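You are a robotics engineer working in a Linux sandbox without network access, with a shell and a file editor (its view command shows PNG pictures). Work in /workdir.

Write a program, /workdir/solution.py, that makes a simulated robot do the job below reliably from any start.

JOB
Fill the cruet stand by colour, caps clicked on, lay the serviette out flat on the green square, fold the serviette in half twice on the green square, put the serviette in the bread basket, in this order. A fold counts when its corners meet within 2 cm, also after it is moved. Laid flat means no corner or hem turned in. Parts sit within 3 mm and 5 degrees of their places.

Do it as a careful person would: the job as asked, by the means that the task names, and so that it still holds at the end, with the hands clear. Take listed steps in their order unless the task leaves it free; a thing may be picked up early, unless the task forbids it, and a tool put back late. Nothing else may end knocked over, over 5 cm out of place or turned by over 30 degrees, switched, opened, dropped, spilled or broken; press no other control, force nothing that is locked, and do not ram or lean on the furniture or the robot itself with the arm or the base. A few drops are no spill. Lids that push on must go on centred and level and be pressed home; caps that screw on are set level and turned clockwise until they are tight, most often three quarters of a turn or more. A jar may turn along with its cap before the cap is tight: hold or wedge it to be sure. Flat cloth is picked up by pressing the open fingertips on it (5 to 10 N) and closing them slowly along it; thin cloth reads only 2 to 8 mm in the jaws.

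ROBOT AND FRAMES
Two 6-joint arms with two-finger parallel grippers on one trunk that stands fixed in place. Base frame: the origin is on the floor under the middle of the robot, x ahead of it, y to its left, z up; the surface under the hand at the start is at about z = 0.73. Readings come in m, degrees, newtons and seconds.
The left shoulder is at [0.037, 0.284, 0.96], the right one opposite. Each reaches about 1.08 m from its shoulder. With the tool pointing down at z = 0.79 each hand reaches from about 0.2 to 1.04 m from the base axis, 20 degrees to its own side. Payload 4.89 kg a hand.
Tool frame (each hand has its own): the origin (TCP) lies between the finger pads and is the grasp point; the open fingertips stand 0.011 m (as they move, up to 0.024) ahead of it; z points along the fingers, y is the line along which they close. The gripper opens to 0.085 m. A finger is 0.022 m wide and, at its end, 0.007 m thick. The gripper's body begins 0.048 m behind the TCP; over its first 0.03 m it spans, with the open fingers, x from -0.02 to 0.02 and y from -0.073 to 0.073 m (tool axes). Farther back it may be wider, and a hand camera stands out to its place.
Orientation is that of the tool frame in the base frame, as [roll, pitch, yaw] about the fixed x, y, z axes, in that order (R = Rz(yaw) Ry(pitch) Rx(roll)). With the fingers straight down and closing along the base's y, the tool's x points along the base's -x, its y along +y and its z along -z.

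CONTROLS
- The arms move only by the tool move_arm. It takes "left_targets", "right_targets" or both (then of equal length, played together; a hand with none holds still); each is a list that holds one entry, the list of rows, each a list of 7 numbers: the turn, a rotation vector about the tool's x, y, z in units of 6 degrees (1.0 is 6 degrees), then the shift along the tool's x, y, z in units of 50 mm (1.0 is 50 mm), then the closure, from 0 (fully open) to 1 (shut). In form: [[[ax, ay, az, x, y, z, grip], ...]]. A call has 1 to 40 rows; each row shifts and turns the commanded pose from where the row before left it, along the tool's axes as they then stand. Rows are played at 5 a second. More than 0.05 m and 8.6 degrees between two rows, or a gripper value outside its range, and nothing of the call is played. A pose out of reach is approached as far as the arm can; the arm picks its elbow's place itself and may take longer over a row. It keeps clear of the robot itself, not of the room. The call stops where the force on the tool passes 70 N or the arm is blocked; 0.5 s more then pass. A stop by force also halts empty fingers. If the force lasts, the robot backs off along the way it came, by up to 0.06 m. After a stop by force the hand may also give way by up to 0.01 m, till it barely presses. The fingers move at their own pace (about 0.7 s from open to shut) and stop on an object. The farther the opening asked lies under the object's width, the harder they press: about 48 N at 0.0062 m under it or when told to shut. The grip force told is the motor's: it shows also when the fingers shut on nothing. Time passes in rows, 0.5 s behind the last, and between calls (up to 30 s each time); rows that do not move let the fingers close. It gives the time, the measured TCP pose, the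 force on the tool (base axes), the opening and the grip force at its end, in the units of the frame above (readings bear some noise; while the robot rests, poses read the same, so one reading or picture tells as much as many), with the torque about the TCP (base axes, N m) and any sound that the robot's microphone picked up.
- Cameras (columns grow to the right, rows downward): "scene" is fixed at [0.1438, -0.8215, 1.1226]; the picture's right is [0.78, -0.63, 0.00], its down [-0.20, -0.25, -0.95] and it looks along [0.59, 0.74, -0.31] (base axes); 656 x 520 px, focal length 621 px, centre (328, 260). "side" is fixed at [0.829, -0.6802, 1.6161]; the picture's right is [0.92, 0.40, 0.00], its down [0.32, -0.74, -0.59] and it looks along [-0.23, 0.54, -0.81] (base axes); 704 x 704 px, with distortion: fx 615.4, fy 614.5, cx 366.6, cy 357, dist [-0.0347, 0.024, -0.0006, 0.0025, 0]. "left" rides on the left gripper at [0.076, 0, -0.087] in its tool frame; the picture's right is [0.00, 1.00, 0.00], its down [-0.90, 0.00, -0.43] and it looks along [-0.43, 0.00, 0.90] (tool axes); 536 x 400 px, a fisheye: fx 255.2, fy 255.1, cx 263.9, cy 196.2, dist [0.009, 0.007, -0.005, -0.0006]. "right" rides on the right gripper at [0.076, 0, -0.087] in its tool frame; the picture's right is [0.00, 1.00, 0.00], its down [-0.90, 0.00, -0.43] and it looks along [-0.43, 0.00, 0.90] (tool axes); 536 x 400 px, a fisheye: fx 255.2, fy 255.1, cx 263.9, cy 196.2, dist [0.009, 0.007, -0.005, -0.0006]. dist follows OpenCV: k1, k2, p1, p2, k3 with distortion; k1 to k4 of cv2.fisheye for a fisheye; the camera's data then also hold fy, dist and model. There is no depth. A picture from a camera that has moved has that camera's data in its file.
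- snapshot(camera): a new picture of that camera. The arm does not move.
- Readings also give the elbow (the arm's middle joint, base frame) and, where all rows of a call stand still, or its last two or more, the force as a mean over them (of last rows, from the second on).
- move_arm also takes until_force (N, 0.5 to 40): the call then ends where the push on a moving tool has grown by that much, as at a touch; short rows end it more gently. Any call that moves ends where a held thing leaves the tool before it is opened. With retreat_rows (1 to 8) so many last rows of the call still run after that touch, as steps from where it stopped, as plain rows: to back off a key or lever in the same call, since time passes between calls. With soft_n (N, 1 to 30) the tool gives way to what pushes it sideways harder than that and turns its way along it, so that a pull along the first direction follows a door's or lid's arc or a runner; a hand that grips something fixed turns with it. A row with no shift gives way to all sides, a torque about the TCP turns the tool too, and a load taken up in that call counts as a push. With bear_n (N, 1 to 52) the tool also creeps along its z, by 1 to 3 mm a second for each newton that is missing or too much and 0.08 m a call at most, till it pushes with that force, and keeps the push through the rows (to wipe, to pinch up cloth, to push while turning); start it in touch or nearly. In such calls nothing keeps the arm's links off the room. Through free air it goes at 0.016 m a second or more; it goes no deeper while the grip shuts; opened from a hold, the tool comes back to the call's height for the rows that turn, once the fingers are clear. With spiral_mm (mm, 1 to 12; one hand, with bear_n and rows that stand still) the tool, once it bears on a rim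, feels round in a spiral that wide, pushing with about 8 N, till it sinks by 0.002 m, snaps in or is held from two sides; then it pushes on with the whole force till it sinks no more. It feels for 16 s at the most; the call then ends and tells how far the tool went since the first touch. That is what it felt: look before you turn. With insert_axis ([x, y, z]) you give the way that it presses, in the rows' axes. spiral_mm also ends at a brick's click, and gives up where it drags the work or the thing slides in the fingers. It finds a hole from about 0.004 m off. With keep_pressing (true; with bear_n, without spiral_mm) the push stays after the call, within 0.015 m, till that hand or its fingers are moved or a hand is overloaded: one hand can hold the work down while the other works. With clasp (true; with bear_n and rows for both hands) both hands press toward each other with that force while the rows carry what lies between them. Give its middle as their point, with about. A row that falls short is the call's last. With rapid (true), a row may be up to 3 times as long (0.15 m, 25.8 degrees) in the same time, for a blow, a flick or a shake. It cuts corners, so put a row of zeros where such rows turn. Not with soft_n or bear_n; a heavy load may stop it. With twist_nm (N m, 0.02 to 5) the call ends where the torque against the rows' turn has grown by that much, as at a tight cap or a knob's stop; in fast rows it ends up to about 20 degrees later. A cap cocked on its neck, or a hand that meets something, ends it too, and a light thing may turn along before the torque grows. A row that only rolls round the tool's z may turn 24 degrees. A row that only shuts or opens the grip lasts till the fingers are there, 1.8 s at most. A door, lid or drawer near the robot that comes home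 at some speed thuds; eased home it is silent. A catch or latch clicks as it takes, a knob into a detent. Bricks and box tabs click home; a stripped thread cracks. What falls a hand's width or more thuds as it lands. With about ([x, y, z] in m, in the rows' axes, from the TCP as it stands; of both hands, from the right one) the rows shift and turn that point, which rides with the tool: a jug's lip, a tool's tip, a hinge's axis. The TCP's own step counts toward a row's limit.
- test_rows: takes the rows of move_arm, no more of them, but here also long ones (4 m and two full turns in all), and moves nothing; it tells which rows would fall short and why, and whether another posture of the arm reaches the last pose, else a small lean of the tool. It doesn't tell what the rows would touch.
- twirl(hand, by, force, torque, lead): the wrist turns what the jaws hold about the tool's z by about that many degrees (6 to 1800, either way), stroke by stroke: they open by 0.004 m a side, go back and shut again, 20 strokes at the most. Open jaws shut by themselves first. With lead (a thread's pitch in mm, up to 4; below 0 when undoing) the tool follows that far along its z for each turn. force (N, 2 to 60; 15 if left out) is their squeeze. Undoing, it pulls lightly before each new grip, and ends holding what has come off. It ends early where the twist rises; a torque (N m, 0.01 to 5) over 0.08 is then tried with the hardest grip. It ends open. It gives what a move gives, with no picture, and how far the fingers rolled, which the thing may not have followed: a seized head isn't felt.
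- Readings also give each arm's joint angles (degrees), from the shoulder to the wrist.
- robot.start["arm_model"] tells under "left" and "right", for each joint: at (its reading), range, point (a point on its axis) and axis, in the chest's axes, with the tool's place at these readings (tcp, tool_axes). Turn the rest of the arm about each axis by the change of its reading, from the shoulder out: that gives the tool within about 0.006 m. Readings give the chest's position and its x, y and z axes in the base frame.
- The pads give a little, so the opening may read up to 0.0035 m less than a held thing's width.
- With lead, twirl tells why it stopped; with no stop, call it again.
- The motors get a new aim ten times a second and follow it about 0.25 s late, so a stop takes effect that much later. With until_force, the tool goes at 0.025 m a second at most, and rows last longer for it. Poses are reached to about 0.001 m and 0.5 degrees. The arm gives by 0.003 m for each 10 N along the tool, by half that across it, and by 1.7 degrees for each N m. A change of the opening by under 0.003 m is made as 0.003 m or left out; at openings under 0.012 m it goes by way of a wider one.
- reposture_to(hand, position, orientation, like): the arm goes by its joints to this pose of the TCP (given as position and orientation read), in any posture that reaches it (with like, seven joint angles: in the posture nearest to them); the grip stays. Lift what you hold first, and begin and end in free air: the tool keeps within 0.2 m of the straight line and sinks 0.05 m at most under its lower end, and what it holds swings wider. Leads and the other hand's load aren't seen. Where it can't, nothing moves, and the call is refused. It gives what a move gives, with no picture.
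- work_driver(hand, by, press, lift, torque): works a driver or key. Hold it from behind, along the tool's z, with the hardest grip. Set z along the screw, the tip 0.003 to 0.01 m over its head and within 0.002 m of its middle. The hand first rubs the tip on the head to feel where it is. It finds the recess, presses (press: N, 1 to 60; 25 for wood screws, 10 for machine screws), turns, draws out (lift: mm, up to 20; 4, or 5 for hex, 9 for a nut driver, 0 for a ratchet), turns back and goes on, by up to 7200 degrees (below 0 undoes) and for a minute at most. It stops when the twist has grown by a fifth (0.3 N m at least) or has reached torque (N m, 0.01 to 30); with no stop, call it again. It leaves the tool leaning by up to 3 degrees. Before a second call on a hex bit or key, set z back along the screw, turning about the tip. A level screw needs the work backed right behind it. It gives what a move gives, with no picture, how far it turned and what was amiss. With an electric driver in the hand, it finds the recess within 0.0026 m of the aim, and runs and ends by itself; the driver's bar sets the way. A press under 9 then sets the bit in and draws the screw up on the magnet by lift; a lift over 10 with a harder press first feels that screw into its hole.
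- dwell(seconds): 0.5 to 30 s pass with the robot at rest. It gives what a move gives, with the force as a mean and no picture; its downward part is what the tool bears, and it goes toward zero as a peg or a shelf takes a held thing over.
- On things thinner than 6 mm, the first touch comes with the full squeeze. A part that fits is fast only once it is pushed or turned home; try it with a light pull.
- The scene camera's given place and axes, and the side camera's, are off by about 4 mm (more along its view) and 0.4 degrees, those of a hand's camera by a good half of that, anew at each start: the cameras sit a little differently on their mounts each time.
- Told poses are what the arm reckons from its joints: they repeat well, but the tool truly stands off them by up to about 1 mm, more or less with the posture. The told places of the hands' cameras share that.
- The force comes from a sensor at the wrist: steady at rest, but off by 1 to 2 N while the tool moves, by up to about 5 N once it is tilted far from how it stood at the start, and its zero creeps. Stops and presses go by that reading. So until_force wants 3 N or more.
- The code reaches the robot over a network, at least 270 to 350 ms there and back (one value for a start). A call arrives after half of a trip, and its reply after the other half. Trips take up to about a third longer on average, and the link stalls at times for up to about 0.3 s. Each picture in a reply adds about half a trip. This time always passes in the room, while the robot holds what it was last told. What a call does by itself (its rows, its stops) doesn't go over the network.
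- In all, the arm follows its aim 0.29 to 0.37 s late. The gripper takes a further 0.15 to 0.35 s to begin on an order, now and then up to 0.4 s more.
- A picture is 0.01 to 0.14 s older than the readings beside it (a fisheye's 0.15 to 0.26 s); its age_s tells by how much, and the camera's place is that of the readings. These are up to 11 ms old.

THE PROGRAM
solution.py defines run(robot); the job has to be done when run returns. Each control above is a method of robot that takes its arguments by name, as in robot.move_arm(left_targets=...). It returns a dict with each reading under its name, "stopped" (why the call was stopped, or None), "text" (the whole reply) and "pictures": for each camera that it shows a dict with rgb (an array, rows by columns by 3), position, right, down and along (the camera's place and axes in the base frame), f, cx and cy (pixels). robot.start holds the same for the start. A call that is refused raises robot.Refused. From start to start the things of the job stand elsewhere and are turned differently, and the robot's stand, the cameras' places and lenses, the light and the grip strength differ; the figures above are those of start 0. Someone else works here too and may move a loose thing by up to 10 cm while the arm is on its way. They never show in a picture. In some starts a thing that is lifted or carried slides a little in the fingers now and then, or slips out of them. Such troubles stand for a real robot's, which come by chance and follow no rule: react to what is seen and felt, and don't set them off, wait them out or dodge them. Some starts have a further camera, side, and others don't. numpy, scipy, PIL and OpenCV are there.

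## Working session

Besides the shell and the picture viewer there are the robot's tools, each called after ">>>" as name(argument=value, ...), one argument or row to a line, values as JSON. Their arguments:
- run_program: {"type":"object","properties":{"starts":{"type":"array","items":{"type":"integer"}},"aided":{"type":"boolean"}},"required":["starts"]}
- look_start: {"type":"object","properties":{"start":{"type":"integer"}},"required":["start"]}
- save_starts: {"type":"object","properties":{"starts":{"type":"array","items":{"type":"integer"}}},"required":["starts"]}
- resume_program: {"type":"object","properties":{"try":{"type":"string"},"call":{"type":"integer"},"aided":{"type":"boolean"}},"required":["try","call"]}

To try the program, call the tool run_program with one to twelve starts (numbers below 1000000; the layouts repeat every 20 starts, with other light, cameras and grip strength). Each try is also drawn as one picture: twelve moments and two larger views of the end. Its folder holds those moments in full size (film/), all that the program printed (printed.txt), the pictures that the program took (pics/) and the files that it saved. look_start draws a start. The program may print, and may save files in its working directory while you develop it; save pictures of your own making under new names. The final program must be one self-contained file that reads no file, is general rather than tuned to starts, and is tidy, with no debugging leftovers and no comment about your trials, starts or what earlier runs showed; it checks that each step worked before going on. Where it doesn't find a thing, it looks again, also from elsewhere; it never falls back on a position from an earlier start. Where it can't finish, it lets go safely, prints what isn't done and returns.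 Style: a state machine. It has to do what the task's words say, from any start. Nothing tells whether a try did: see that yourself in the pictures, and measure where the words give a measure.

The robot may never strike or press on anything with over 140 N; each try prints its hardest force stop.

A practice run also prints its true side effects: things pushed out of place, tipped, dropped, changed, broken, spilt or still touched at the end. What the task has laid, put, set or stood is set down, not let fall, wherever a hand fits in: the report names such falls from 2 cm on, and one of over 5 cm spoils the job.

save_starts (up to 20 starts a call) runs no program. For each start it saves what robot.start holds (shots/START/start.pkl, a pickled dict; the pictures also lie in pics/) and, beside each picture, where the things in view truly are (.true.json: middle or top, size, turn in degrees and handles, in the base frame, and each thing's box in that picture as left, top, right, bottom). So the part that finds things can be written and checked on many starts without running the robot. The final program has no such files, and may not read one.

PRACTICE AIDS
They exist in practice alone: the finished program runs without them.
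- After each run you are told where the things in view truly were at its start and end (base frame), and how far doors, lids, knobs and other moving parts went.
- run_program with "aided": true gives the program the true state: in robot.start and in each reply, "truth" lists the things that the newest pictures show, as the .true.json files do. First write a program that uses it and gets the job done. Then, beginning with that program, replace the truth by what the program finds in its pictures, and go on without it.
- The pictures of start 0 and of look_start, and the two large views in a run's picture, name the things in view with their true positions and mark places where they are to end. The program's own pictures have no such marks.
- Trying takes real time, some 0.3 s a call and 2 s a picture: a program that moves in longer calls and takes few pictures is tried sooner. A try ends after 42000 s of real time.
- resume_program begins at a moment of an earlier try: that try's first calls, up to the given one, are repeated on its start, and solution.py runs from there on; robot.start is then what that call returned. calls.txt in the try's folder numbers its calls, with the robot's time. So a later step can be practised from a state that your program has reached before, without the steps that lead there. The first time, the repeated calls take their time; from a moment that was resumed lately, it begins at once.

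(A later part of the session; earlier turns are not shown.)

```bash
cd /workdir; ls; ls dev; cat dev/final.sh; wc -l solution.py; grep -n "CHECK" dev/p*.py; awk 'length>125 {print FILENAME": "FNR": "length}' dev/p[0-8]*.py
```

```text
__pycache__
dev
log.txt
pics
runs
shots
solution.py
start0
base.py
cam.py
cd.py
chk.sh
data.py
e1.py
e10.py
e11.py
e12.py
e13.py
e14.py
e15.py
e16.py
e17.py
e18.py
e19.py
e2.py
e20.py
e21.py
e22.py
e23.py
e24.py
e25.py
e26.py
e27.py
e28.py
e29.py
e3.py
e30.py
e4.py
e5.py
e6.py
e7.py
e8.py
e9.py
fake.py
fake2.py
final.sh
lab.py
lab2.py
lab3.py
lab4.py
lab5.py
lab6.py
lab7.py
looks.py
mk.sh
mk5.sh
mkmounts.py
mounts.py
mounts033.py
old2_p3.py
old2_p7.py
old3_p3.py
old4_p3.py
old_p1.py
old_p7.py
p0_head.py
p1_motion.py
p2_vision.py
p3_cloth_vision.py
p4_green.py
p5_parts.py
p5a_parts.py
p6_cruets.py
p7_033.py
p7_045.py
p7_cloth.py
p7_old.py
p8_job.py
replay.py
res.py
res0.py
sh.py
show.py
signed.py
sol033.py
spy.py
sub.py
sumry.py
t_corner.py
t_fold.py
v9.py
variants.py
#!/bin/bash
cd /workdir; cat dev/p0_head.py dev/p1_motion.py dev/p2_vision.py dev/p3_cloth_vision.py dev/p4_green.py dev/p5_parts.py dev/p6_cruets.py dev/p7_cloth.py dev/p8_job.py | grep -v DEBUG | python -c "
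import sys,re; s=sys.stdin.read(); s=re.sub(r'\n{4,}','\n\n\n',s); s=re.sub(r'(?<!\n)\n\n(# -----)',r'\n\n\n\1',s); print(s.rstrip())" > solution.py
2124 solution.py
dev/p3_cloth_vision.py:4:CHECK = 0.039               # the pitch of its white lines
dev/p1_motion.py: 35: 127
dev/p2_vision.py: 52: 133
dev/p3_cloth_vision.py: 130: 137
dev/p5_parts.py: 33: 127
dev/p5_parts.py: 130: 137
dev/p5_parts.py: 169: 164
dev/p5a_parts.py: 33: 133
dev/p6_cruets.py: 103: 126
dev/p7_033.py: 165: 132
dev/p7_033.py: 167: 127
dev/p7_033.py: 321: 133
dev/p7_033.py: 396: 128
dev/p7_033.py: 558: 132
dev/p7_033.py: 597: 127
dev/p7_033.py: 601: 133
dev/p7_033.py: 633: 141
dev/p7_033.py: 637: 130
dev/p7_033.py: 644: 136
dev/p7_045.py: 81: 126
dev/p7_045.py: 170: 132
dev/p7_045.py: 172: 127
dev/p7_045.py: 343: 133
dev/p7_045.py: 406: 129
dev/p7_045.py: 431: 133
dev/p7_045.py: 467: 128
dev/p7_045.py: 630: 132
dev/p7_045.py: 669: 127
dev/p7_045.py: 673: 133
dev/p7_045.py: 705: 141
dev/p7_045.py: 709: 130
dev/p7_045.py: 716: 136
dev/p7_cloth.py: 81: 126
dev/p7_cloth.py: 170: 132
dev/p7_cloth.py: 172: 127
dev/p7_cloth.py: 343: 133
dev/p7_cloth.py: 407: 129
dev/p7_cloth.py: 432: 133
dev/p7_cloth.py: 468: 128
dev/p7_cloth.py: 634: 132
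dev/p7_cloth.py: 655: 132
dev/p7_cloth.py: 673: 127
dev/p7_cloth.py: 677: 133
dev/p7_cloth.py: 709: 141
dev/p7_cloth.py: 713: 130
dev/p7_cloth.py: 720: 136
dev/p7_old.py: 79: 127
dev/p7_old.py: 94: 129
dev/p7_old.py: 222: 133
dev/p7_old.py: 296: 135
dev/p7_old.py: 377: 136
dev/p7_old.py: 393: 137
dev/p7_old.py: 434: 134
dev/p7_old.py: 436: 130
```

```bash
cd /workdir; sed -n 1,420p solution.py
```

```text
"""Fills the cruet stand, lays the serviette flat, folds it twice and puts it in the bread basket.

Job, at the end of this file, is the state machine. Everything is found in the pictures of the hands' cameras,
and each step is checked by touch or by a new picture before the next one is chosen.
Lengths are in metres, angles in degrees and places in the base frame, unless a comment says otherwise.
"""
import itertools
from dataclasses import dataclass, replace
from functools import cached_property

import cv2
import numpy as np
from scipy import ndimage
from scipy.optimize import least_squares
from scipy.spatial.transform import Rotation

TABLE = 0.73
HANDS = ("left", "right")
SIGN = {"left": 1, "right": -1}
UP = np.array([0.0, 0.0, 1.0])


class Stuck(Exception):
    """A step that can't be finished."""


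class Slipped(Exception):
    """A thing isn't in the fingers as it should be."""


def unit(v):
    v = np.asarray(v, float)
    return v / max(np.linalg.norm(v), 1e-9)


def heading(degrees):
    return np.array([np.cos(np.radians(degrees)), np.sin(np.radians(degrees))])


def bearing(v):
    return float(np.degrees(np.arctan2(v[1], v[0])))


def wrap(degrees, period=360.0):
    return (degrees + period / 2) % period - period / 2


def across(v):
    """The vector turned a quarter turn anticlockwise."""
    return np.array([-v[1], v[0]])


def at(xy, z):
    return np.array([xy[0], xy[1], z], float)


def ramp(values, low, high):
    return np.clip((values - low) / (high - low), 0, 1)


def other(hand):
    return "right" if hand == "left" else "left"


def gap(a, b):
    return float(np.linalg.norm(np.asarray(a)[:2] - np.asarray(b)[:2]))


# ---------------------------------------------------------------- arms

FULL_OPEN = 0.085
SHUT_TIP = 0.024            # the shut fingertips stand this far ahead of the TCP
LINK = 0.057                # the fingers swing on links this long
ARM_REACH = 0.805           # shoulder to first wrist joint, elbow a little bent
TRAVEL = TABLE + 0.15       # fingertips at this height pass over everything on the table
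OUT_OF_REACH = "out of reach"
LOST = "the held thing left the tool"
GIVE = 0.00045              # m that the aim lies beyond the tool for each N of push


@dataclass(frozen=True)
class Pose:
    """A hand's pose: fingers down, turned by yaw, then pointing lean degrees towards x and y."""
    p: np.ndarray
    yaw: float = 0.0
    lean: tuple = (0.0, 0.0)
    opening: float = FULL_OPEN

    @property
    def axes(self):
        tilt = Rotation.from_rotvec([self.lean[1], -self.lean[0], 0], degrees=True)
        return (tilt * Rotation.from_euler("yz", [180, self.yaw], degrees=True)).as_matrix()

    @property
    def ahead(self):
        """How far the fingertips stand ahead of the TCP."""
        return SHUT_TIP - LINK + np.sqrt(LINK ** 2 - max(self.opening / 2 - 0.005, 0) ** 2)

    @property
    def tip(self):
        """The point midway between the fingertips, at the height of their lowest edge."""
        axes = self.axes
        return self.p + self.ahead * axes[:, 2] - (0.011 * abs(axes[2, 0]) + (self.opening / 2 + 0.007) * abs(axes[2, 1])) * UP

    def tip_at(self, point):
        return replace(self, p=self.p + point - self.tip)

    def shifted(self, by):
        return replace(self, p=self.p + by)

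    def raised(self, by):
        return self.shifted(by * UP)

    def to(self, xy, z):
        return replace(self, p=at(xy, z))

    def opened(self, opening):
        return replace(self, opening=opening)

    def spread(self, opening):
        """Another opening, with the fingertips kept at their height."""
        return self.opened(opening).tip_at(self.tip)

    def blend(self, other, s):
        mix = lambda a, b: np.asarray(a) * (1 - s) + np.asarray(b) * s
        return Pose(mix(self.p, other.p), float(mix(self.yaw, other.yaw)),
                    tuple(mix(self.lean, other.lean)), float(mix(self.opening, other.opening)))


class Arms:
    """Keeps the commanded poses and turns waypoints into rows."""

    def __init__(self, robot):
        self.robot = robot
        self.reply = robot.start
        chest = np.array(robot.start["chest position"])
        self.base = {h: chest + robot.start["arm_model"][h]["point"][0] for h in HANDS}
        self.aim = {}
        self.emptied = set()        # hands that a held thing has left since they were last opened
        for h in HANDS:
            holding = robot.start[h + "_grip_force"] > 5
            self.aim[h] = Pose(np.zeros(3), opening=0.0 if holding else min(self.width(h), FULL_OPEN))
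            self.aim[h] = self.measured(h)

    def width(self, hand):
        return self.reply[hand + "_grip_width"]

    def force(self, hand):
        return np.array(self.reply[hand + "_ft_force"])

    def measured(self, hand):
        axes = Rotation.from_euler("xyz", self.reply[hand + "_orientation"], degrees=True).as_matrix()
        lean = unit(axes[:2, 2]) * np.degrees(np.arccos(np.clip(-axes[2, 2], -1, 1)))
        upright = Rotation.from_rotvec([-lean[1], lean[0], 0], degrees=True).as_matrix() @ axes
        aim = self.aim[hand]
        yaw = aim.yaw + wrap(bearing(-upright[:2, 0]) - aim.yaw)
        return Pose(np.array(self.reply[hand + "_position"]), yaw, tuple(lean), aim.opening)

    def wrist(self, hand, pose):
        """The arm's bearing, its first wrist joint and that joint's distance from the shoulder."""
        z = pose.axes[:, 2]
        centre = pose.p - 0.242 * z - self.base[hand]
        side = 1 if hand == "left" else -1
        turn = bearing(centre) + side * np.degrees(np.arcsin(min(0.134 / np.hypot(*centre[:2]), 1)))
        out = at(heading(turn), 0)
        radial = out @ centre * out + centre[2] * UP - 0.1 * unit(-z[2] * out + z @ out * UP)
        return turn, self.base[hand] + radial, float(np.linalg.norm(radial))

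    def reaches(self, hand, pose):
        turn, _, stretch = self.wrist(hand, pose)
        return 0.2 < stretch < ARM_REACH and abs(pose.yaw - turn) < 160

    def within_reach(self, hand, pose, way=None):
        """The pose with the least added lean (along way, else away from the base) that the arm reaches."""
        way = unit((pose.p - self.base[hand])[:2] if way is None else way)
        for extra in range(0, 46, 2):
            leaning = replace(pose, lean=tuple(np.array(pose.lean) + extra * way)).tip_at(pose.tip)
            if self.wrist(hand, leaning)[2] < ARM_REACH:
                break
        return leaning

    def paths(self, legs, step, turn, rows=1):
        """For each hand the poses, row by row, that lead through its waypoints in step with the other's."""
        legs = {h: list(v) if isinstance(v, (list, tuple)) else [v] for h, v in legs.items()}
        paths = {h: [self.aim[h]] for h in legs}
        for i in range(max(map(len, legs.values()))):
            ends = {h: (paths[h][-1], v[min(i, len(v) - 1)]) for h, v in legs.items()}
            count = max(max(rows, np.linalg.norm(b.p - a.p) / step, np.hypot(b.yaw - a.yaw, gap(b.lean, a.lean)) / turn)
                        for a, b in ends.values())
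            count = int(np.ceil(count - 1e-6))
            for h, (a, b) in ends.items():
                paths[h] += [a.blend(b, (k + 1) / count) for k in range(count)]
        return paths

    def targets(self, paths):
        return {h + "_targets": [[self.row(a, b) for a, b in zip(path, path[1:])]] for h, path in paths.items()}

    def can_go(self, legs):
        """Whether the arms get through these waypoints without meeting their limits or the robot."""
        for step in np.arange(0.04, 0.5, 0.02):
            paths = self.paths(legs, step, 300 * step)
            if all(len(path) <= 41 for path in paths.values()):
                break
        return "fall short" not in self.robot.test_rows(**self.targets(paths))["text"]

    def move(self, legs, step=0.045, rows=1, **options):
        """Moves each hand in legs through its pose or list of poses; returns why it stopped, or None."""
        paths = self.paths(legs, step, 8.0, rows)
        while True:
            pieces = {h: path[:41] for h, path in paths.items()}
            self.reply = self.robot.move_arm(**self.targets(pieces), **options)
            for h, path in pieces.items():
                self.settle(h, path, options)
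            rest = {h: path[41:] for h, path in paths.items()}
            if self.reply["stopped"] or not any(rest.values()):
                return self.reply["stopped"] or (OUT_OF_REACH if OUT_OF_REACH in self.reply["text"] else None)
            paths = self.paths(rest, 0.049, 8.5)

    @staticmethod
    def row(a, b):
        turn = Rotation.from_matrix(a.axes.T @ b.axes).as_rotvec(degrees=True) / 6
        shift = a.axes.T @ (b.p - a.p) / 0.05
        return [*map(float, turn), *map(float, shift), float(np.clip(1 - b.opening / FULL_OPEN, 0, 1))]

    def settle(self, hand, path, options):
        """Works out where the commanded pose lies after a call."""
        aim = self.aim[hand] = path[-1]
        now = self.measured(hand)
        if f"({hand} hand): {LOST}" in (self.reply["stopped"] or ""):
            self.emptied.add(hand)
        elif path[0].opening > 0.001:
            self.emptied.discard(hand)
        if self.reply["stopped"]:
            nearest = min(reversed(path), key=lambda pose: np.linalg.norm(pose.p - now.p))
            self.aim[hand] = now.opened(nearest.opening)
        elif f"{hand} hand {OUT_OF_REACH}" in self.reply["text"]:
            self.aim[hand] = now
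        elif "bear_n" in options:
            z = aim.axes[:, 2]
            self.aim[hand] = aim.shifted(((now.p - aim.p) @ z - GIVE * (self.force(hand) @ z)) * z)
        elif np.linalg.norm(self.force(hand)) < 3:
            askew = np.hypot(now.yaw - aim.yaw, gap(now.lean, aim.lean)) > 0.5
            self.aim[hand] = now if askew else replace(aim, p=now.p)

    def heard(self):
        return str(self.reply.get("heard") or "")

    def rise(self, hands, by, step=0.03):
        return self.move({h: self.within_reach(h, self.aim[h].raised(by)) for h in hands}, step)

    def over(self, hand, pose):
        """The waypoints that lead up, across above everything on the table, and down to the pose."""
        return [self.within_reach(hand, end.raised(max(TRAVEL - end.tip[2], 0))) for end in (self.aim[hand], pose)] + [pose]

    def parked(self, hand):
        side = 1 if hand == "left" else -1
        return Pose(at(self.base[hand][:2] + [0.42, 0.12 + 0.08 * side], TABLE + 0.33), -45.0 * side, opening=0.04)

    def park(self, hand):
        if np.linalg.norm(self.aim[hand].p - self.parked(hand).p) > 0.02:
            self.move({hand: self.over(hand, self.parked(hand))})


# ---------------------------------------------------------------- pictures

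CAMERA_AT = np.array([0.076, 0.0, -0.087])      # a hand's camera in its tool frame
CLEAR_ROWS = 222                                # rows below this show the hand's own fingers


def tones(rgb):
    """Log green over red, log blue over green and log green."""
    level = np.log(rgb + 4.0)
    return np.stack([level[..., 1] - level[..., 0], level[..., 2] - level[..., 1], level[..., 1]], -1)


class View:
    """One picture from a hand's fisheye camera; mount is a correction of the camera's told place."""

    def __init__(self, picture, mount=np.zeros(6)):
        self.picture = picture
        self.rgb = np.ascontiguousarray(picture["rgb"])
        told = np.array([picture[k] for k in ("right", "down", "along")], float).T
        told = Rotation.from_matrix(told).as_matrix()
        self.axes = told @ Rotation.from_rotvec(mount[:3]).as_matrix()
        self.eye = np.array(picture["position"], float) + told @ mount[3:]
        self.focal = np.array([picture["f"], picture["fy"]])
        self.middle = np.array([picture["cx"], picture["cy"]])

    def bent(self, angle):
        k, square = self.picture["dist"], angle * angle
        return angle * (1 + square * (k[0] + square * (k[1] + square * (k[2] + square * k[3]))))

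    def pixels(self, points):
        local = (points - self.eye) @ self.axes
        off = np.maximum(np.hypot(local[..., 0], local[..., 1]), 1e-9)
        return local[..., :2] * (self.bent(np.arctan2(off, local[..., 2])) / off)[..., None] * self.focal + self.middle

    def points(self, pixels, z):
        """Where the rays through the pixels meet the level z."""
        flat = (pixels - self.middle) / self.focal
        off = np.maximum(np.linalg.norm(flat, axis=-1), 1e-9)
        angle = off
        for _ in range(4):
            angle = angle + off - self.bent(angle)
        rays = np.concatenate([flat * (np.sin(angle) / off)[..., None], np.cos(angle)[..., None]], -1) @ self.axes.T
        return self.eye[:2] + rays[..., :2] * ((z - self.eye[2]) / rays[..., 2])[..., None]

    def showing(self, xy, z=TABLE):
        """The pixels that show these places of one level."""
        return self.pixels(np.concatenate([xy, np.full_like(xy[..., :1], z)], -1)).astype(np.float32)

    def clear(self, pixels, between=False):
        """Whether the pixels show the room and not the hand; between adds those between its open fingers."""
        aside, row = np.abs(pixels[..., 0] - self.middle[0]), pixels[..., 1]
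        return (row > 2) & (row < CLEAR_ROWS + 60 * (between & (aside < 42))) & (np.linalg.norm(pixels - self.middle, axis=-1) < 245)

    @cached_property
    def wood(self):
        """The tones of the table's top."""
        tone = tones(cv2.blur(self.rgb[:CLEAR_ROWS], (3, 3))[::2, ::2].astype(np.float32)).reshape(-1, 3)
        like = tone[np.all((tone > [-0.38, -0.52, 4.0]) & (tone < [-0.13, -0.13, 6.0]), axis=1)]
        return np.median(like, 0) if len(like) > 200 else np.array([-0.24, -0.32, 4.9])


class Plan:
    """A view redrawn as a map of one level; its tones are taken relative to the table's wood."""

    def __init__(self, view, centre, half, z=TABLE + 0.001, cell=0.001):
        count = int(2 * half / cell)
        self.view, self.cell, self.origin = view, cell, np.asarray(centre[:2]) - cell * (count - 1) / 2
        self.xy = self.origin + cell * np.moveaxis(np.indices((count, count)), 0, -1)
        uv = view.showing(self.xy, z)
        self.rgb = cv2.remap(view.rgb, uv[..., 0], uv[..., 1], cv2.INTER_CUBIC).astype(np.float32)
        self.seen = view.clear(uv)
        tone = tones(cv2.GaussianBlur(self.rgb, (0, 0), 0.0012 / cell)) - view.wood
        self.green, self.blue, self.light = np.moveaxis(tone, -1, 0)

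    def sample(self, layer, points):
        cells = (np.asarray(points) - self.origin) / self.cell
        return ndimage.map_coordinates(layer.astype(np.float32), np.moveaxis(np.atleast_2d(cells), -1, 0), order=1)

    def tidy(self, mask, close, thin):
        disc = lambda size: cv2.getStructuringElement(cv2.MORPH_ELLIPSE, (int(size / self.cell) | 1,) * 2)
        mask = cv2.morphologyEx((mask & self.seen).astype(np.uint8), cv2.MORPH_CLOSE, disc(close))
        return cv2.morphologyEx(mask, cv2.MORPH_OPEN, disc(thin)) > 0

    @staticmethod
    def best_patch(mask, weight):
        labels, count = ndimage.label(mask)
        if not count:
            return mask
        return ndimage.binary_fill_holes(labels == 1 + np.argmax(ndimage.sum(weight, labels, range(1, count + 1))))

    def outline(self, mask):
        """The edge of a patch, anticlockwise, with a point to each millimetre."""
        edge = max(cv2.findContours(mask.astype(np.uint8), cv2.RETR_EXTERNAL, cv2.CHAIN_APPROX_NONE)[0], key=len)
        edge = ndimage.gaussian_filter1d(edge[:, 0, ::-1] * self.cell + self.origin, 1.0, axis=0, mode="wrap")
        if np.sum(edge[:, 0] * np.roll(edge[:, 1], -1) - edge[:, 1] * np.roll(edge[:, 0], -1)) < 0:
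            edge = edge[::-1]
        run = np.r_[0, np.cumsum(np.linalg.norm(np.diff(edge, axis=0), axis=1))]
        return np.stack([np.interp(np.arange(0, run[-1], 0.001), run, edge[:, k]) for k in (0, 1)], -1)


class Eyes:
    """Takes pictures with the hands' cameras and learns how each truly sits on its hand."""

    def __init__(self, arms):
        self.arms = arms
        self.mount = {h: np.zeros(6) for h in HANDS}

    def take(self, hand):
        return View(self.arms.robot.snapshot(camera=hand)["pictures"][hand], self.mount[hand])

    def viewpoint(self, hand, xy, height, yaw=0.0):
        """The pose whose picture has xy amid its clear part, from as straight above as the arm reaches."""
        way = unit(xy - self.arms.base[hand][:2])
        for slant in range(0, 41, 2):
            pose = Pose(np.zeros(3), yaw, tuple(slant * way - 7 * heading(yaw)))
            back, up = height * heading(90 - slant)
            pose = pose.shifted(at(xy - back * way, TABLE + up) - pose.axes @ CAMERA_AT)
            if self.arms.wrist(hand, pose)[2] < ARM_REACH:
                break
        return pose

    def look(self, hand, xy, height, yaw=0.0):
        arms, pose = self.arms, self.viewpoint(hand, xy, height, yaw)
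        arms.park(other(hand))
        arms.move({hand: arms.over(hand, pose) + [pose]})
        return self.take(hand)

    def calibrate(self, hand, sightings, misfit, guess):
        """Fits the camera's mount and a landmark's figures to (view, pixels, label) sightings of that landmark."""
        def residuals(x):
            errors = [misfit(x[6:], View(view.picture, x[:6]), pixels, label).ravel() for view, pixels, label in sightings]
            return np.concatenate([e / (0.0003 * np.sqrt(len(e))) for e in errors] + [x[:3] / 0.005, x[3:6] / 0.003])

        fit = least_squares(residuals, np.r_[self.mount[hand], guess], x_scale=0.001, loss="soft_l1")
        self.mount[hand] = fit.x[:6]
        return fit.x[6:]


# ---------------------------------------------------------------- finding the serviette

SIDE = 0.294                # the serviette's side
CHECK = 0.039               # the pitch of its white lines
MARGINS = (0.023, 0.033)    # from a hem to the first white line, on opposite sides


@dataclass
class Corner:
    """A corner of the cloth's outline; ahead and behind lead along its hems, anticlockwise and clockwise."""
    tip: np.ndarray
    ahead: np.ndarray
    behind: np.ndarray
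    blunt: float
    margins: tuple = (0.0, 0.0)
    match: float = 0.0
    height: float = 0.0

    @property
```

```bash
cd /workdir; awk 'length>125 {print FNR": "$0}' solution.py; python -m pyflakes solution.py 2>&1 | head; cat dev/sub.py
```

```text
103:         return self.p + self.ahead * axes[:, 2] - (0.011 * abs(axes[2, 0]) + (self.opening / 2 + 0.007) * abs(axes[2, 1])) * UP
315:         return (row > 2) & (row < CLEAR_ROWS + 60 * (between & (aside < 42))) & (np.linalg.norm(pixels - self.middle, axis=-1) < 245)
531:             squares += [Square(centre @ axes, turn, (SIDE, SIDE)) for centre in itertools.product(*zip(low + SIDE / 2, high - SIDE / 2))]
736:         return np.vstack([np.linspace(a, b, 2 + int((b[1] - a[1]) / 0.008))[:-1] for a, b in zip(ends, ends[1:])] + [ends[-1]])
976:         things += [(self.bench.basket.point(*place), [(0.01, RIM - TABLE)]) for place in lattice(0, BASKET / 2 - 0.01, 0.018)]
1290:         return self.arms.aim[hand].opening < 0.001 and 0.0005 < self.arms.width(hand) < 0.02 and hand not in self.arms.emptied
1379:             start, end = (self.fingers.pose("right", green.point(guess + run, -0.05), -0.008, green.turn) for run in (-0.035, 0.02))
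1381:             touched = not arms.move({"right": start}, 0.004, until_force=4) and arms.move({"right": end}, 0.004, until_force=4)
1552:             middle = green.centre + out * np.clip(0.025 - need, 0, 0.028) - across(out) * (sideways - np.clip(sideways, -most, most))
1616:             tracks = {h: self.fingers.track(h, middles + SIGN[h] * offsets, (shares - 0.5) * turn - 15 * SIGN[h]) for h in HANDS}
1641:                                    other(front): tracks[other(front)] + [tracks[other(front)][-1].shifted(by) for by in (0, pull)]}):
1677:         fingers.carry({hand: [up] + [fingers.pose(hand, xy, height, yaw) for xy, height in lay_path(end, -aside, 0.33)]}, 0.035)
1843:                 and all(abs(self.bench.edge - near[h][0] - OVERHANG) < 0.009 and abs(near[h][1] - far[h][1]) < 0.02 for h in HANDS))
1864:         fingers.release({h: turn.last for h, turn in turns.items()}, turns["left"].low, {h: turn.rise for h, turn in turns.items()})
1882:         offsets = np.array([(np.linalg.norm(arm) + 0.0015 * share) * heading(bearing(arm) + share * turn) for share in shares])
1886:             tracks = {h: self.fingers.track(h, middles + SIGN[h] * offsets, -30 - 15 * SIGN[h] + (shares - 1) * turn) for h in HANDS}
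1918:         aside = next((a for a in asides if all(self.fingers.can_follow({"right": self.corner_scoop(a - SIDE / 4 + off).entry(CARRY_OPENING)})
1922:         self.fingers.slide({"left": [pose(box.centre, -turn / 2), pose((box.centre + goal) / 2, turn / 2), pose(goal, turn / 2)]})
1929:         return corner if abs(wrap(box.turn - green.turn)) < 10 and abs(self.bench.edge - corner[0] - OVERHANG - 0.002) < 0.009 else None
python3.13: No module named pyflakes
def sub(f,*pairs):
    s=open('/workdir/dev/'+f).read()
    for a,b in pairs:
        if isinstance(a,tuple): i=s.index(a[0]); j=s.index(a[1],i) if a[1] else len(s); s=s[:i]+b+s[j:]
        else: assert a in s,a; s=s.replace(a,b)
    open('/workdir/dev/'+f,'w').write(s)
```

```bash
cd /workdir; sed -n 420,860p solution.py
```

```text
    @property
    def inward(self):
        return unit(self.ahead + self.behind)


@dataclass
class Tuck:
    """The fold of a corner or hem that is turned in: a point of it, the way out from it and the flap's depth."""
    foot: np.ndarray
    out: np.ndarray
    depth: float
    hides_corner: bool


class Cloth:
    """The serviette as seen from above: its patch, its outline and those of its own corners that lie free."""

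    def __init__(self, plan, table, second=None):
        self.plan, self.table = plan, table
        yellow = (plan.blue < -0.3) & (plan.green > 0) & (plan.green < 0.27)
        near = lambda layer: ndimage.maximum_filter(layer, int(0.013 / plan.cell) | 1)
        wood = near(plan.light * ((plan.green < 0.085) & (plan.blue > -0.1)))
        white = plan.light > 0.05 + wood * near(plan.green > 0.38)      # brighter than where wood blurs into green
        like = (plan.green - 0.2 * plan.blue > 0.085) & (plan.green < 0.34) & ((plan.blue < -0.12) | white)
        self.mask = plan.best_patch(plan.tidy(plan.tidy(like & table, 0.002, 0.004), 0.009, 0.005), yellow)
        self.area = self.mask.sum() * plan.cell ** 2
        self.found = (self.mask & yellow).sum() * plan.cell ** 2 > 0.002
        self.corners = []
        if not self.found:
            return
        self.points = plan.xy[self.mask]
        self.centre = self.points.mean(0)
        self.whole = plan.seen[ndimage.binary_dilation(self.mask, iterations=3)].all()
        self.outline = plan.outline(self.mask)
        self.wedges = list(self.find_wedges())
        for corner in self.wedges:
            self.read_pattern(corner)
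            if second is not None:
                corner.height = self.height_at(corner, second)
        self.corners = [c for c in self.wedges if c.match > 0.7 and c.height < 0.008 and c.blunt < 0.0105]

    def find_wedges(self):
        """Places where two straight stretches of the outline meet at about a right angle."""
        edge, span = self.outline, np.arange(8, 41)
        index = np.arange(len(edge))[:, None]
        sides = []
        for sign in (1, -1):
            stretch = edge[(index + sign * span) % len(edge)]
            middle = stretch.mean(1)
            way = np.einsum("k,ikj->ij", span - span.mean(), stretch)
            way /= np.linalg.norm(way, axis=1, keepdims=True)
            normal = np.stack([-way[:, 1], way[:, 0]], -1)
            sides.append((middle, way, np.einsum("ikj,ij->ik", stretch - middle[:, None], normal).std(1)))
        (a, ahead, rough_a), (b, behind, rough_b) = sides
        sine = ahead[:, 0] * behind[:, 1] - ahead[:, 1] * behind[:, 0]
        along = ((b - a)[:, 0] * behind[:, 1] - (b - a)[:, 1] * behind[:, 0]) / np.maximum(sine, 0.1)
        tips = a + along[:, None] * ahead
        blunt = np.linalg.norm(tips - edge, axis=1)
        cost = np.where(sine > 0.88, blunt + 3 * (rough_a + rough_b), 1.0)
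        for i in np.flatnonzero((cost == ndimage.minimum_filter1d(cost, 41, mode="wrap")) & (cost < 0.016)):
            yield Corner(tips[i], ahead[i], behind[i], blunt[i])

    def read_pattern(self, corner):
        """Compares the corner's print with that of the cloth's own corners."""
        steps = np.arange(0.005, 0.048, 0.0015)
        from_ahead, from_behind = np.meshgrid(steps, steps, indexing="ij")
        grid = corner.tip + from_behind[..., None] * corner.ahead + from_ahead[..., None] * corner.behind
        white = self.plan.sample(self.plan.blue, grid)
        white = unit((white - white.mean()).ravel())
        tried = [m + d for m in MARGINS for d in (-0.003, -0.0015, 0, 0.0015, 0.003)]
        for one, two in itertools.product(tried, tried):
            lines = np.exp(-((from_ahead - one) / 0.005) ** 2) + np.exp(-((from_behind - two) / 0.005) ** 2)
            match = white @ unit((lines - lines.mean()).ravel())
            if match > corner.match:
                corner.match, corner.margins = match, (one, two)

    def height_at(self, corner, second):
        """The corner's height over the table, from its shift between two views."""
        steps = np.arange(-0.004, 0.04, 0.0015)
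        grid = corner.tip + steps[:, None, None] * corner.ahead + steps[None, :, None] * corner.behind
        eye = self.plan.view.eye
        if second.sample(second.seen, grid).min() < 0.5:
            return 0.0
        look = lambda plan, where: np.stack([plan.sample(t, where) for t in (plan.green, plan.blue)])
        here, heights = look(self.plan, grid), np.arange(-0.004, 0.035, 0.001)
        unlike = [(look(second, grid + (eye - second.view.eye)[:2] * h / (eye[2] - TABLE - h)) - here).std((1, 2)).sum()
                  for h in heights]
        return float(heights[np.argmin(unlike)])

    @property
    def open(self):
        """Whether all four corners lie free and nearly as far apart as on the flat cloth."""
        tips = np.array([c.tip for c in self.corners]).reshape(-1, 2)
        sides = np.linalg.norm(tips - np.roll(tips, 1, 0), axis=1)
        return len(tips) == 4 and sides.min() > 0.88 * SIDE and self.area > 0.9 * SIDE ** 2

    def flat(self, within):
        """Whether it lies as a full square with no corner or hem turned in."""
        if not self.open:
            return False
        tips, ideal = self.squared()
        square = Square(ideal.mean(0), bearing(ideal[1] - ideal[0]), (SIDE, SIDE))
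        return (self.area > 0.98 * SIDE ** 2 and np.linalg.norm(tips - ideal, axis=1).max() < within
                and square.outside(self.outline).min() > -max(within, 0.009))

    def full_square(self):
        """The square of the whole cloth, laid so that its sides run along as much of the outline as they can."""
        squares = []
        for turn in Square.around(self.outline).turn + np.arange(-10, 11):
            axes = np.array([heading(turn), heading(turn + 90)])
            low, high = np.percentile(self.outline @ axes.T, (3, 97), axis=0)
            squares += [Square(centre @ axes, turn, (SIDE, SIDE)) for centre in itertools.product(*zip(low + SIDE / 2, high - SIDE / 2))]
        return max(squares, key=lambda square: np.exp(-(square.outside(self.outline) / 0.004) ** 2).sum())

    def tucks(self, opposite=False):
        """For each corner of the full square (or of that which lacks the opposite hems), the edge that cuts most off it."""
        square = self.full_square()
        if opposite:
            square.centre = 2 * Square.around(self.outline).centre - square.centre
        hull = cv2.approxPolyDP(cv2.convexHull(np.float32(self.outline * 1000)), 1.5, True)[:, 0] / 1000
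        edges = [(a, b, -across(unit(b - a))) for a, b in zip(hull, np.roll(hull, -1, 0)) if gap(a, b) > 0.014]
        for signs in itertools.product((1, -1), repeat=2):
            tip = square.point(*signs * square.size / 2)
            a, b, out = max(edges, key=lambda edge: (tip - edge[0]) @ edge[2])
            foot = a + np.clip((tip - a) @ across(out), 0, gap(a, b)) * across(out)
            yield Tuck(foot, out, (tip - a) @ out, all(gap(corner.tip, foot) > 0.04 for corner in self.corners))

    def squared(self):
        """The four corners, and those of the true square that lies closest to them."""
        tips = np.array([c.tip for c in self.corners])
        middle = tips.mean(0)
        turn = bearing(sum(heading(bearing(tip - middle) - 90 * k) for k, tip in enumerate(tips)))
        return tips, np.array([middle + SIDE / np.sqrt(2) * heading(turn + 90 * k) for k in range(4)])

    def box(self):
        """The rectangle whose sides run along the outline."""
        shape = lambda x: Square(x[:2], np.degrees(x[2]), x[3:])
        around = Square.around(self.outline)
        guess = [*around.centre, np.radians(around.turn), *(around.size - 0.004)]
        return shape(least_squares(lambda x: shape(x).outside(self.outline), guess, loss="soft_l1", f_scale=0.002).x)

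    def core(self, depth):
        """The places on the cloth that lie at least so far inside its outline."""
        inside = ndimage.distance_transform_edt(self.mask) * self.plan.cell
        return self.plan.xy[inside >= min(depth, inside.max())]

    def rim(self, way, depth):
        """The last place so far inside the outline on the line from the cloth's middle along way."""
        core = self.core(depth) - self.centre
        return self.centre + core[np.argmax(core @ way - 3 * np.abs(core @ across(way)))]

    def ends(self, forward):
        """The corners of a rectangular outline as seen along a bearing: the near pair and the far pair, by hand."""
        box = self.box().facing(forward)
        local, pairs = box.local(self.outline), ({}, {})
        for (pair, end), hand in itertools.product(zip(pairs, (-1, 1)), HANDS):
            signs = np.array([end, SIGN[hand]])
            beside = np.abs(box.size / 2 - local * signs - 0.025) < 0.015
            extents = [(local * signs)[beside[:, 1 - k] & (local[:, k] * signs[k] > 0), k] for k in (0, 1)]
            pair[hand] = box.point(*signs * [np.median(e) if len(e) else box.size[k] / 2 for k, e in enumerate(extents)])
        return pairs

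    def roughness(self):
        """How far the outline strays from its rectangle."""
        return np.abs(self.box().outside(self.outline)).max()

    def folded(self, layers):
        """Whether the outline is the clean rectangle of two or four layers whose edges meet."""
        box = self.box()
        off = box.outside(self.outline)
        narrow, long = sorted(box.size)
        if layers == 2:
            return 0.138 < narrow < 0.155 and 0.285 < long < 0.308 and -0.009 < off.min() and np.percentile(off, 98) < 0.009
        return 0.136 < narrow and long < 0.16 and -0.013 < off.min() and off.max() < 0.009

    def hems(self):
        """Pairs of free corners that belong to the same hem, in anticlockwise order."""
        for a, b in itertools.permutations(self.corners, 2):
            way = unit(b.tip - a.tip)
            aligned = min(a.ahead @ way, -b.behind @ way) > 0.78
            same_print = abs(a.margins[0] - b.margins[1]) < 0.0065
            if aligned and same_print and 0.10 < gap(a.tip, b.tip) < SIDE + 0.015:
                yield a, b

    def part_hems(self, shortest):
        """The same for a free corner and the place where one of its hems stops running straight."""
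        for corner, sign in itertools.product(self.corners, (1, -1)):
            first = np.argmin(np.linalg.norm(self.outline - corner.tip, axis=1))
            run = self.outline[(first + sign * np.arange(10, 290)) % len(self.outline)] - corner.tip
            chords = [chord for k, chord in enumerate(run) if np.abs(run[:k + 1] @ across(unit(chord))).max() < 0.012
                      and unit(chord) @ (corner.ahead if sign > 0 else corner.behind) > 0.85]
            if chords and np.linalg.norm(chords[-1]) > shortest:
                way = unit(chords[-1])
                hems = (sign * across(way), -way)[::sign]
                end = Corner(corner.tip + chords[-1], *hems, 0.0, match=np.linalg.norm(chords[-1]) / SIDE)
                if self.plan.sample(self.mask, end.tip + np.outer((0.025, 0.055), end.inward)).min() > 0.5:
                    yield (corner, end)[::sign]


# ---------------------------------------------------------------- finding the green square and the basket

BASKET = 0.2                # the side of the basket's rim
RIM = TABLE + 0.04


class Square:
    """A level rectangle: its middle, its turn and its sides along and across that turn."""

    def __init__(self, centre, turn, size):
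        self.centre, self.turn, self.size = np.array(centre, float), float(turn), np.array(size, float)
        self.axes = np.array([heading(turn), heading(turn + 90)])

    @classmethod
    def around(cls, points):
        centre, size, turn = cv2.minAreaRect(np.float32(points * 1000))
        size = size if abs(wrap(turn, 180)) < 45 else size[::-1]
        return cls(np.array(centre) / 1000, wrap(turn, 90), np.array(size) / 1000)

    def facing(self, turn):
        """The same rectangle, described from the one of its four turns that is nearest to this."""
        quarters = round((turn - self.turn) / 90)
        return Square(self.centre, self.turn + 90 * quarters, np.roll(self.size, quarters))

    def point(self, along, aside):
        return self.centre + np.array([along, aside]) @ self.axes

    def local(self, points):
        return (points - self.centre) @ self.axes.T

    def outside(self, points):
        """How far points lie outside the rectangle; below zero inside it."""
        return (np.abs(self.local(points)) - self.size / 2).max(-1)


def green_patch(plan):
    like = (plan.green > 0.34) & (plan.green < 0.75) & (plan.blue > -0.08) & (plan.blue < 0.36)
    mask = plan.tidy(like, 0.006, 0.02)
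    return plan.best_patch(mask, mask)


def green_edges(view, square):
    """The pixels at which the square's green gives way to wood."""
    plan = Plan(view, square.centre, 0.3, TABLE)
    steps, found = np.arange(-0.014, 0.0141, 0.0005), []
    for quarter in range(4):
        out = heading(square.turn + 90 * quarter)
        for aside in np.linspace(-0.43, 0.43, 24) * square.size.mean():
            line = square.centre + aside * across(out) + (square.size[quarter % 2] / 2 + steps)[:, None] * out
            tone = plan.sample(plan.green, line)
            inner, outer = tone[:8].mean(), tone[-8:].mean()
            if plan.sample(plan.seen, line).min() > 0.5 and inner > 0.34 and abs(outer) < 0.07:
                red = plan.sample(plan.rgb[..., 0], line)
                share = np.clip((red - red[-8:].mean()) / (red[:8].mean() - red[-8:].mean()), -0.2, 1.2)
                rough = int(np.clip(np.sum(tone > (inner + outer) / 2), 10, len(steps) - 10))
                found.append(line[0] + out * 0.0005 * (rough - 10.5 + share[rough - 10:rough + 10].sum()))
    return view.showing(np.reshape(found, (-1, 2)))


def wood_before(view, square):
    """How far the table reaches on from the square's middle towards the robot."""
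    plan = Plan(view, square.centre, 0.4, TABLE, 0.002)
    runs = square.size[0] / 2 + np.arange(0.012, 0.2, 0.001)
    lines = np.array([[square.point(-run, aside) for run in runs] for aside in np.linspace(-0.1, 0.1, 21)])
    tone = np.stack([plan.sample(layer, lines) for layer in (plan.green, plan.blue, 0.5 * plan.light)], -1)
    unlike = np.median(np.linalg.norm(tone - tone[:, :6].mean(1, keepdims=True), axis=-1), 0)
    return runs[np.argmax(unlike > 0.18)]


def basket_in(view, around):
    """The square patch of wicker, a little yellower than the table, that is the basket; or None."""
    plan = Plan(view, around, 0.4, RIM, 0.004)
    blue, green = (cv2.GaussianBlur(tone, (0, 0), 1.2) for tone in (plan.blue, plan.green))
    wicker = np.float32(ramp(green - blue, 0.03, 0.08) * (green - blue < 0.24) * (np.abs(green) < 0.1) * plan.seen)
    offsets = plan.cell * (np.moveaxis(np.indices((81, 81)), 0, -1) - 40)
    best, found = 0.6, None
    for turn in np.arange(-45, 45, 1.5):
        outside = Square((0, 0), turn, (BASKET, BASKET)).outside(offsets)
        inner, border = np.float32(outside < -0.004), np.float32((outside > 0) & (outside < 0.02))
        score = cv2.filter2D(wicker, -1, inner / inner.sum() - border / border.sum(), borderType=cv2.BORDER_CONSTANT)
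        if score.max() > best:
            best, found = score.max(), Square(plan.xy.reshape(-1, 2)[score.argmax()], turn, (BASKET, BASKET))
    return found


# ---------------------------------------------------------------- finding the cruets, their caps and their stand

KINDS = ("oil", "vinegar", "salt", "pepper")
HOLES = dict(zip(KINDS, (-0.093, -0.027, 0.036, 0.096)))    # along the stand from its middle
STAND = (0.256, 0.068)
STAND_TOP, SEAT = 0.024, 0.008      # heights of the stand's top and of its holes' floors
CAP_OVERLAP = 0.009                 # a cap that is home reaches so far down the neck
COMPASS = np.array([heading(degrees) for degrees in range(0, 360, 10)])


@dataclass(frozen=True)
class Part:
    """A round thing: its radii at heights over its foot, and the TCP's height over the foot when it is held."""
    kind: str
    name: str
    profile: tuple
    grip: float = 0.0

    @property
    def radius(self):
        return self.profile[0][0]

    @property
    def height(self):
        return self.profile[-1][1]

    def __str__(self):
        return f"{self.kind} {self.name}"

    def discs(self, foot=0.0):
        """Rows of radius and height over the table, close enough together to stand for the whole."""
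        ends = np.array(self.profile) + [0, foot]
        return np.vstack([np.linspace(a, b, 2 + int((b[1] - a[1]) / 0.008))[:-1] for a, b in zip(ends, ends[1:])] + [ends[-1]])


TALL = ((0.02, 0), (0.02, 0.068), (0.008, 0.09), (0.008, 0.1)), 0.064
SHORT = ((0.017, 0), (0.017, 0.04), (0.011, 0.045), (0.011, 0.055)), 0.046
CRUETS = {kind: Part(kind, "cruet", *shape) for kind, shape in zip(KINDS, (TALL, TALL, SHORT, SHORT))}
CAPS = {kind: Part(kind, "cap", ((radius, 0), (radius, 0.014), (radius - 0.003, 0.018)), 0.0275)
        for kind, radius in zip(KINDS, (0.013, 0.013, 0.016, 0.016))}
RINGS = {kind: np.array([[cruet.radius + 0.0065, STAND_TOP]]) for kind, cruet in CRUETS.items()}


class Sight:
    """Looks for round things in one view; their outlines are drawn where the eye sees them against the table."""

    def __init__(self, view):
        self.view = view
        tone = tones(cv2.GaussianBlur(view.rgb.astype(np.float32), (0, 0), 0.8)) - view.wood
        green, blue, light = np.moveaxis(tone, -1, 0)
        grey = ramp(green + blue, 0.2, 0.35) * ramp(blue, 0.1, 0.2) * ramp(green, 0.38, 0.28) * ramp(blue, 0.52, 0.42)
        dark = ramp(light, -0.6, -0.9) * ramp(np.abs(green - 0.08), 0.25, 0.18) * ramp(np.abs(blue - 0.15), 0.32, 0.25)
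        self.paint = {"oil": ramp(green, 0.12, 0.24) * ramp(blue, 0.2, 0.08),
                      "vinegar": ramp(green, -0.1, -0.25),
                      "salt": ramp(green, 0.22, 0.34) * ramp(blue, 0.36, 0.48),
                      "pepper": np.maximum(grey, dark)}
        self.tint = {"oil": green - 0.3 * (blue + light), "vinegar": -green - 0.1 * light,
                     "salt": 0.5 * (green + blue), "pepper": 0.4 * (green + blue) - 0.4 * light}
        self.bare = ramp(np.abs(green), 0.2, 0.12) * ramp(np.abs(blue + 0.03), 0.24, 0.16) * (1 - dark)

    def sample(self, layer, points, z=TABLE):
        pixels = self.view.showing(points, z)
        return ndimage.map_coordinates(layer, np.moveaxis(pixels[..., ::-1], -1, 0), order=1)

    def shadows(self, discs, xy):
        eye = self.view.eye
        scale = (eye[2] - TABLE) / (eye[2] - TABLE - discs[:, 1])
        return eye[:2] + scale[:, None] * (xy - eye[:2]), discs[:, 0] * scale

    def outside(self, discs, xy, points):
        centres, radii = self.shadows(discs, xy)
        return (np.linalg.norm(points[..., None, :] - centres, axis=-1) - radii).min(-1)

    def outline(self, discs, xy, between=False):
        """The points of the outline that are in view, and the way out from each."""
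        centres, radii = self.shadows(discs, xy)
        points = centres[:, None] + radii[:, None, None] * COMPASS
        keep = (self.outside(discs, xy, points) > -0.0002) & self.view.clear(self.view.showing(points), between)
        return points[keep], np.broadcast_to(COMPASS, points.shape)[keep]

    def likeness(self, kind, discs, xy):
        """From 0 to 1: whether the kind's colour lies just inside the outline and bare wood just outside it."""
        points, out = self.outline(discs, xy)
        if len(points) < 24:
            return 0.0
        inner, outer = (points + np.multiply.outer(runs, out) for runs in ((-0.002, -0.004), (0.003, 0.005)))
        ends = self.sample(self.paint[kind], inner).max(0) * (1 - self.sample(self.paint[kind], outer).min(0))
        return np.mean(ends * (0.4 + 0.6 * self.sample(self.bare, outer).max(0)))

    def painted(self, kind, spots, height):
        """From 0 to 1: how much of the kind's colour lies about each spot at this height, with wood farther round."""
        near = lambda layer, size: self.sample(cv2.blur(layer, (size, size)), spots, TABLE + height)
        seen = self.view.clear(self.view.showing(spots, TABLE + height))
        return near(self.paint[kind], 19) * (1 - near(self.paint[kind], 61)) * (seen & (near(self.bare, 61) > 0.3))

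    def edges(self, kind, discs, xy, reach, between=False):
        """The places near the outline at which the kind's colour ends."""
        points, out = self.outline(discs, xy, between)
        steps = np.arange(-reach - 0.002, reach + 0.002, 0.0002)
        lines = points[:, None] + steps[:, None] * out[:, None]
        slope = lambda layer: ndimage.gaussian_filter1d(self.sample(layer, lines), 2.5, order=1, mode="nearest")
        fall = -slope(self.tint[kind]) * (np.abs(steps) < reach)
        contrast = sum(slope(np.float32(channel)) ** 2 for channel in np.moveaxis(self.view.rgb, -1, 0))
        weight = contrast ** 2 * (np.abs(steps - steps[fall.argmax(1), None]) < 0.0016) + 1e-9
        return (points + (weight @ steps / weight.sum(1))[:, None] * out)[fall.max(1) > 0.004]

    def fit(self, kind, discs, xy, between=False, share=0.5):
        """The exact place of a thing that stands near xy and shows that share of its outline, or None."""
        for reach in (0.007, 0.004, 0.0025):
            edges = self.edges(kind, discs, xy, reach, between)
            if len(edges) < 16:
                return None
            misfit = lambda x: np.r_[self.outside(discs, x[:2], edges) - x[2], 2 * x[2]]
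            fit = least_squares(misfit, [*xy, 0], x_scale=0.001, loss="cauchy", f_scale=reach / 8)
            xy = fit.x[:2]
        return xy if np.sum(np.abs(fit.fun) < 0.001) > share * len(self.outline(discs, xy, between)[0]) else None

    def lying(self, part, near):
        """The middle of the part if it lies on its side near this place, and the bearing of its top; or None."""
        plan = Plan(self.view, near, 0.09, TABLE + part.radius)
        painted = plan.tidy(self.sample(self.paint[part.kind], plan.xy, TABLE + part.radius) > 0.5, 0.01, 0.006)
        patch = plan.best_patch(painted, np.linalg.norm(plan.xy - near, axis=-1) < 0.03)
        if not patch.any():
            return None
        box = Square.around(plan.xy[patch])
        size = np.array([part.height, 2 * part.radius])
        box = min((box.facing(turn) for turn in (0, 90)), key=lambda box: np.abs(box.size - size).sum())
        ends = box.local(plan.xy[patch])[:, 0] / box.size[0]
        if np.all(np.abs(box.size - size) < 0.003 + 0.1 * size):
            return box.centre, wrap(box.turn + 180 * (np.sum(ends > 0.35) > np.sum(ends < -0.35)))
        return None


def lattice(centre, half, cell):
    steps = np.arange(-half, half + cell / 2, cell)
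    return centre + np.array(list(itertools.product(steps, steps)))


def stand_in(view, around):
    """The stand's rectangle, from the row of its four rings; or None."""
    sight, plan = Sight(view), Plan(view, around, 0.36, TABLE + STAND_TOP, 0.002)
    pixels = view.showing(plan.xy, TABLE + STAND_TOP)
    radius = plan.cell * np.hypot(*(np.indices((41, 41)) - 20))
    rings = {}
    for kind, ((outer, _),) in RINGS.items():
        ring, border = (np.float32(np.abs(radius - middle) < 0.002) for middle in (outer - 0.002, outer + 0.004))
        tint = cv2.remap(sight.tint[kind], pixels[..., 0], pixels[..., 1], cv2.INTER_LINEAR) * plan.seen
        rings[kind] = cv2.filter2D(tint, -1, ring / ring.sum() - border / border.sum()).clip(0, 0.25)
    best, found = 0.55, None
    for turn in np.arange(-180, 180, 1.5):
        score = sum(ndimage.shift(rings[kind], -HOLES[kind] * heading(turn) / plan.cell, order=0) for kind in KINDS)
        if score.max() > best:
            best, found = score.max(), Square(plan.xy.reshape(-1, 2)[score.argmax()], turn, STAND)
    return found


def part_in(sights, part, spots):
```

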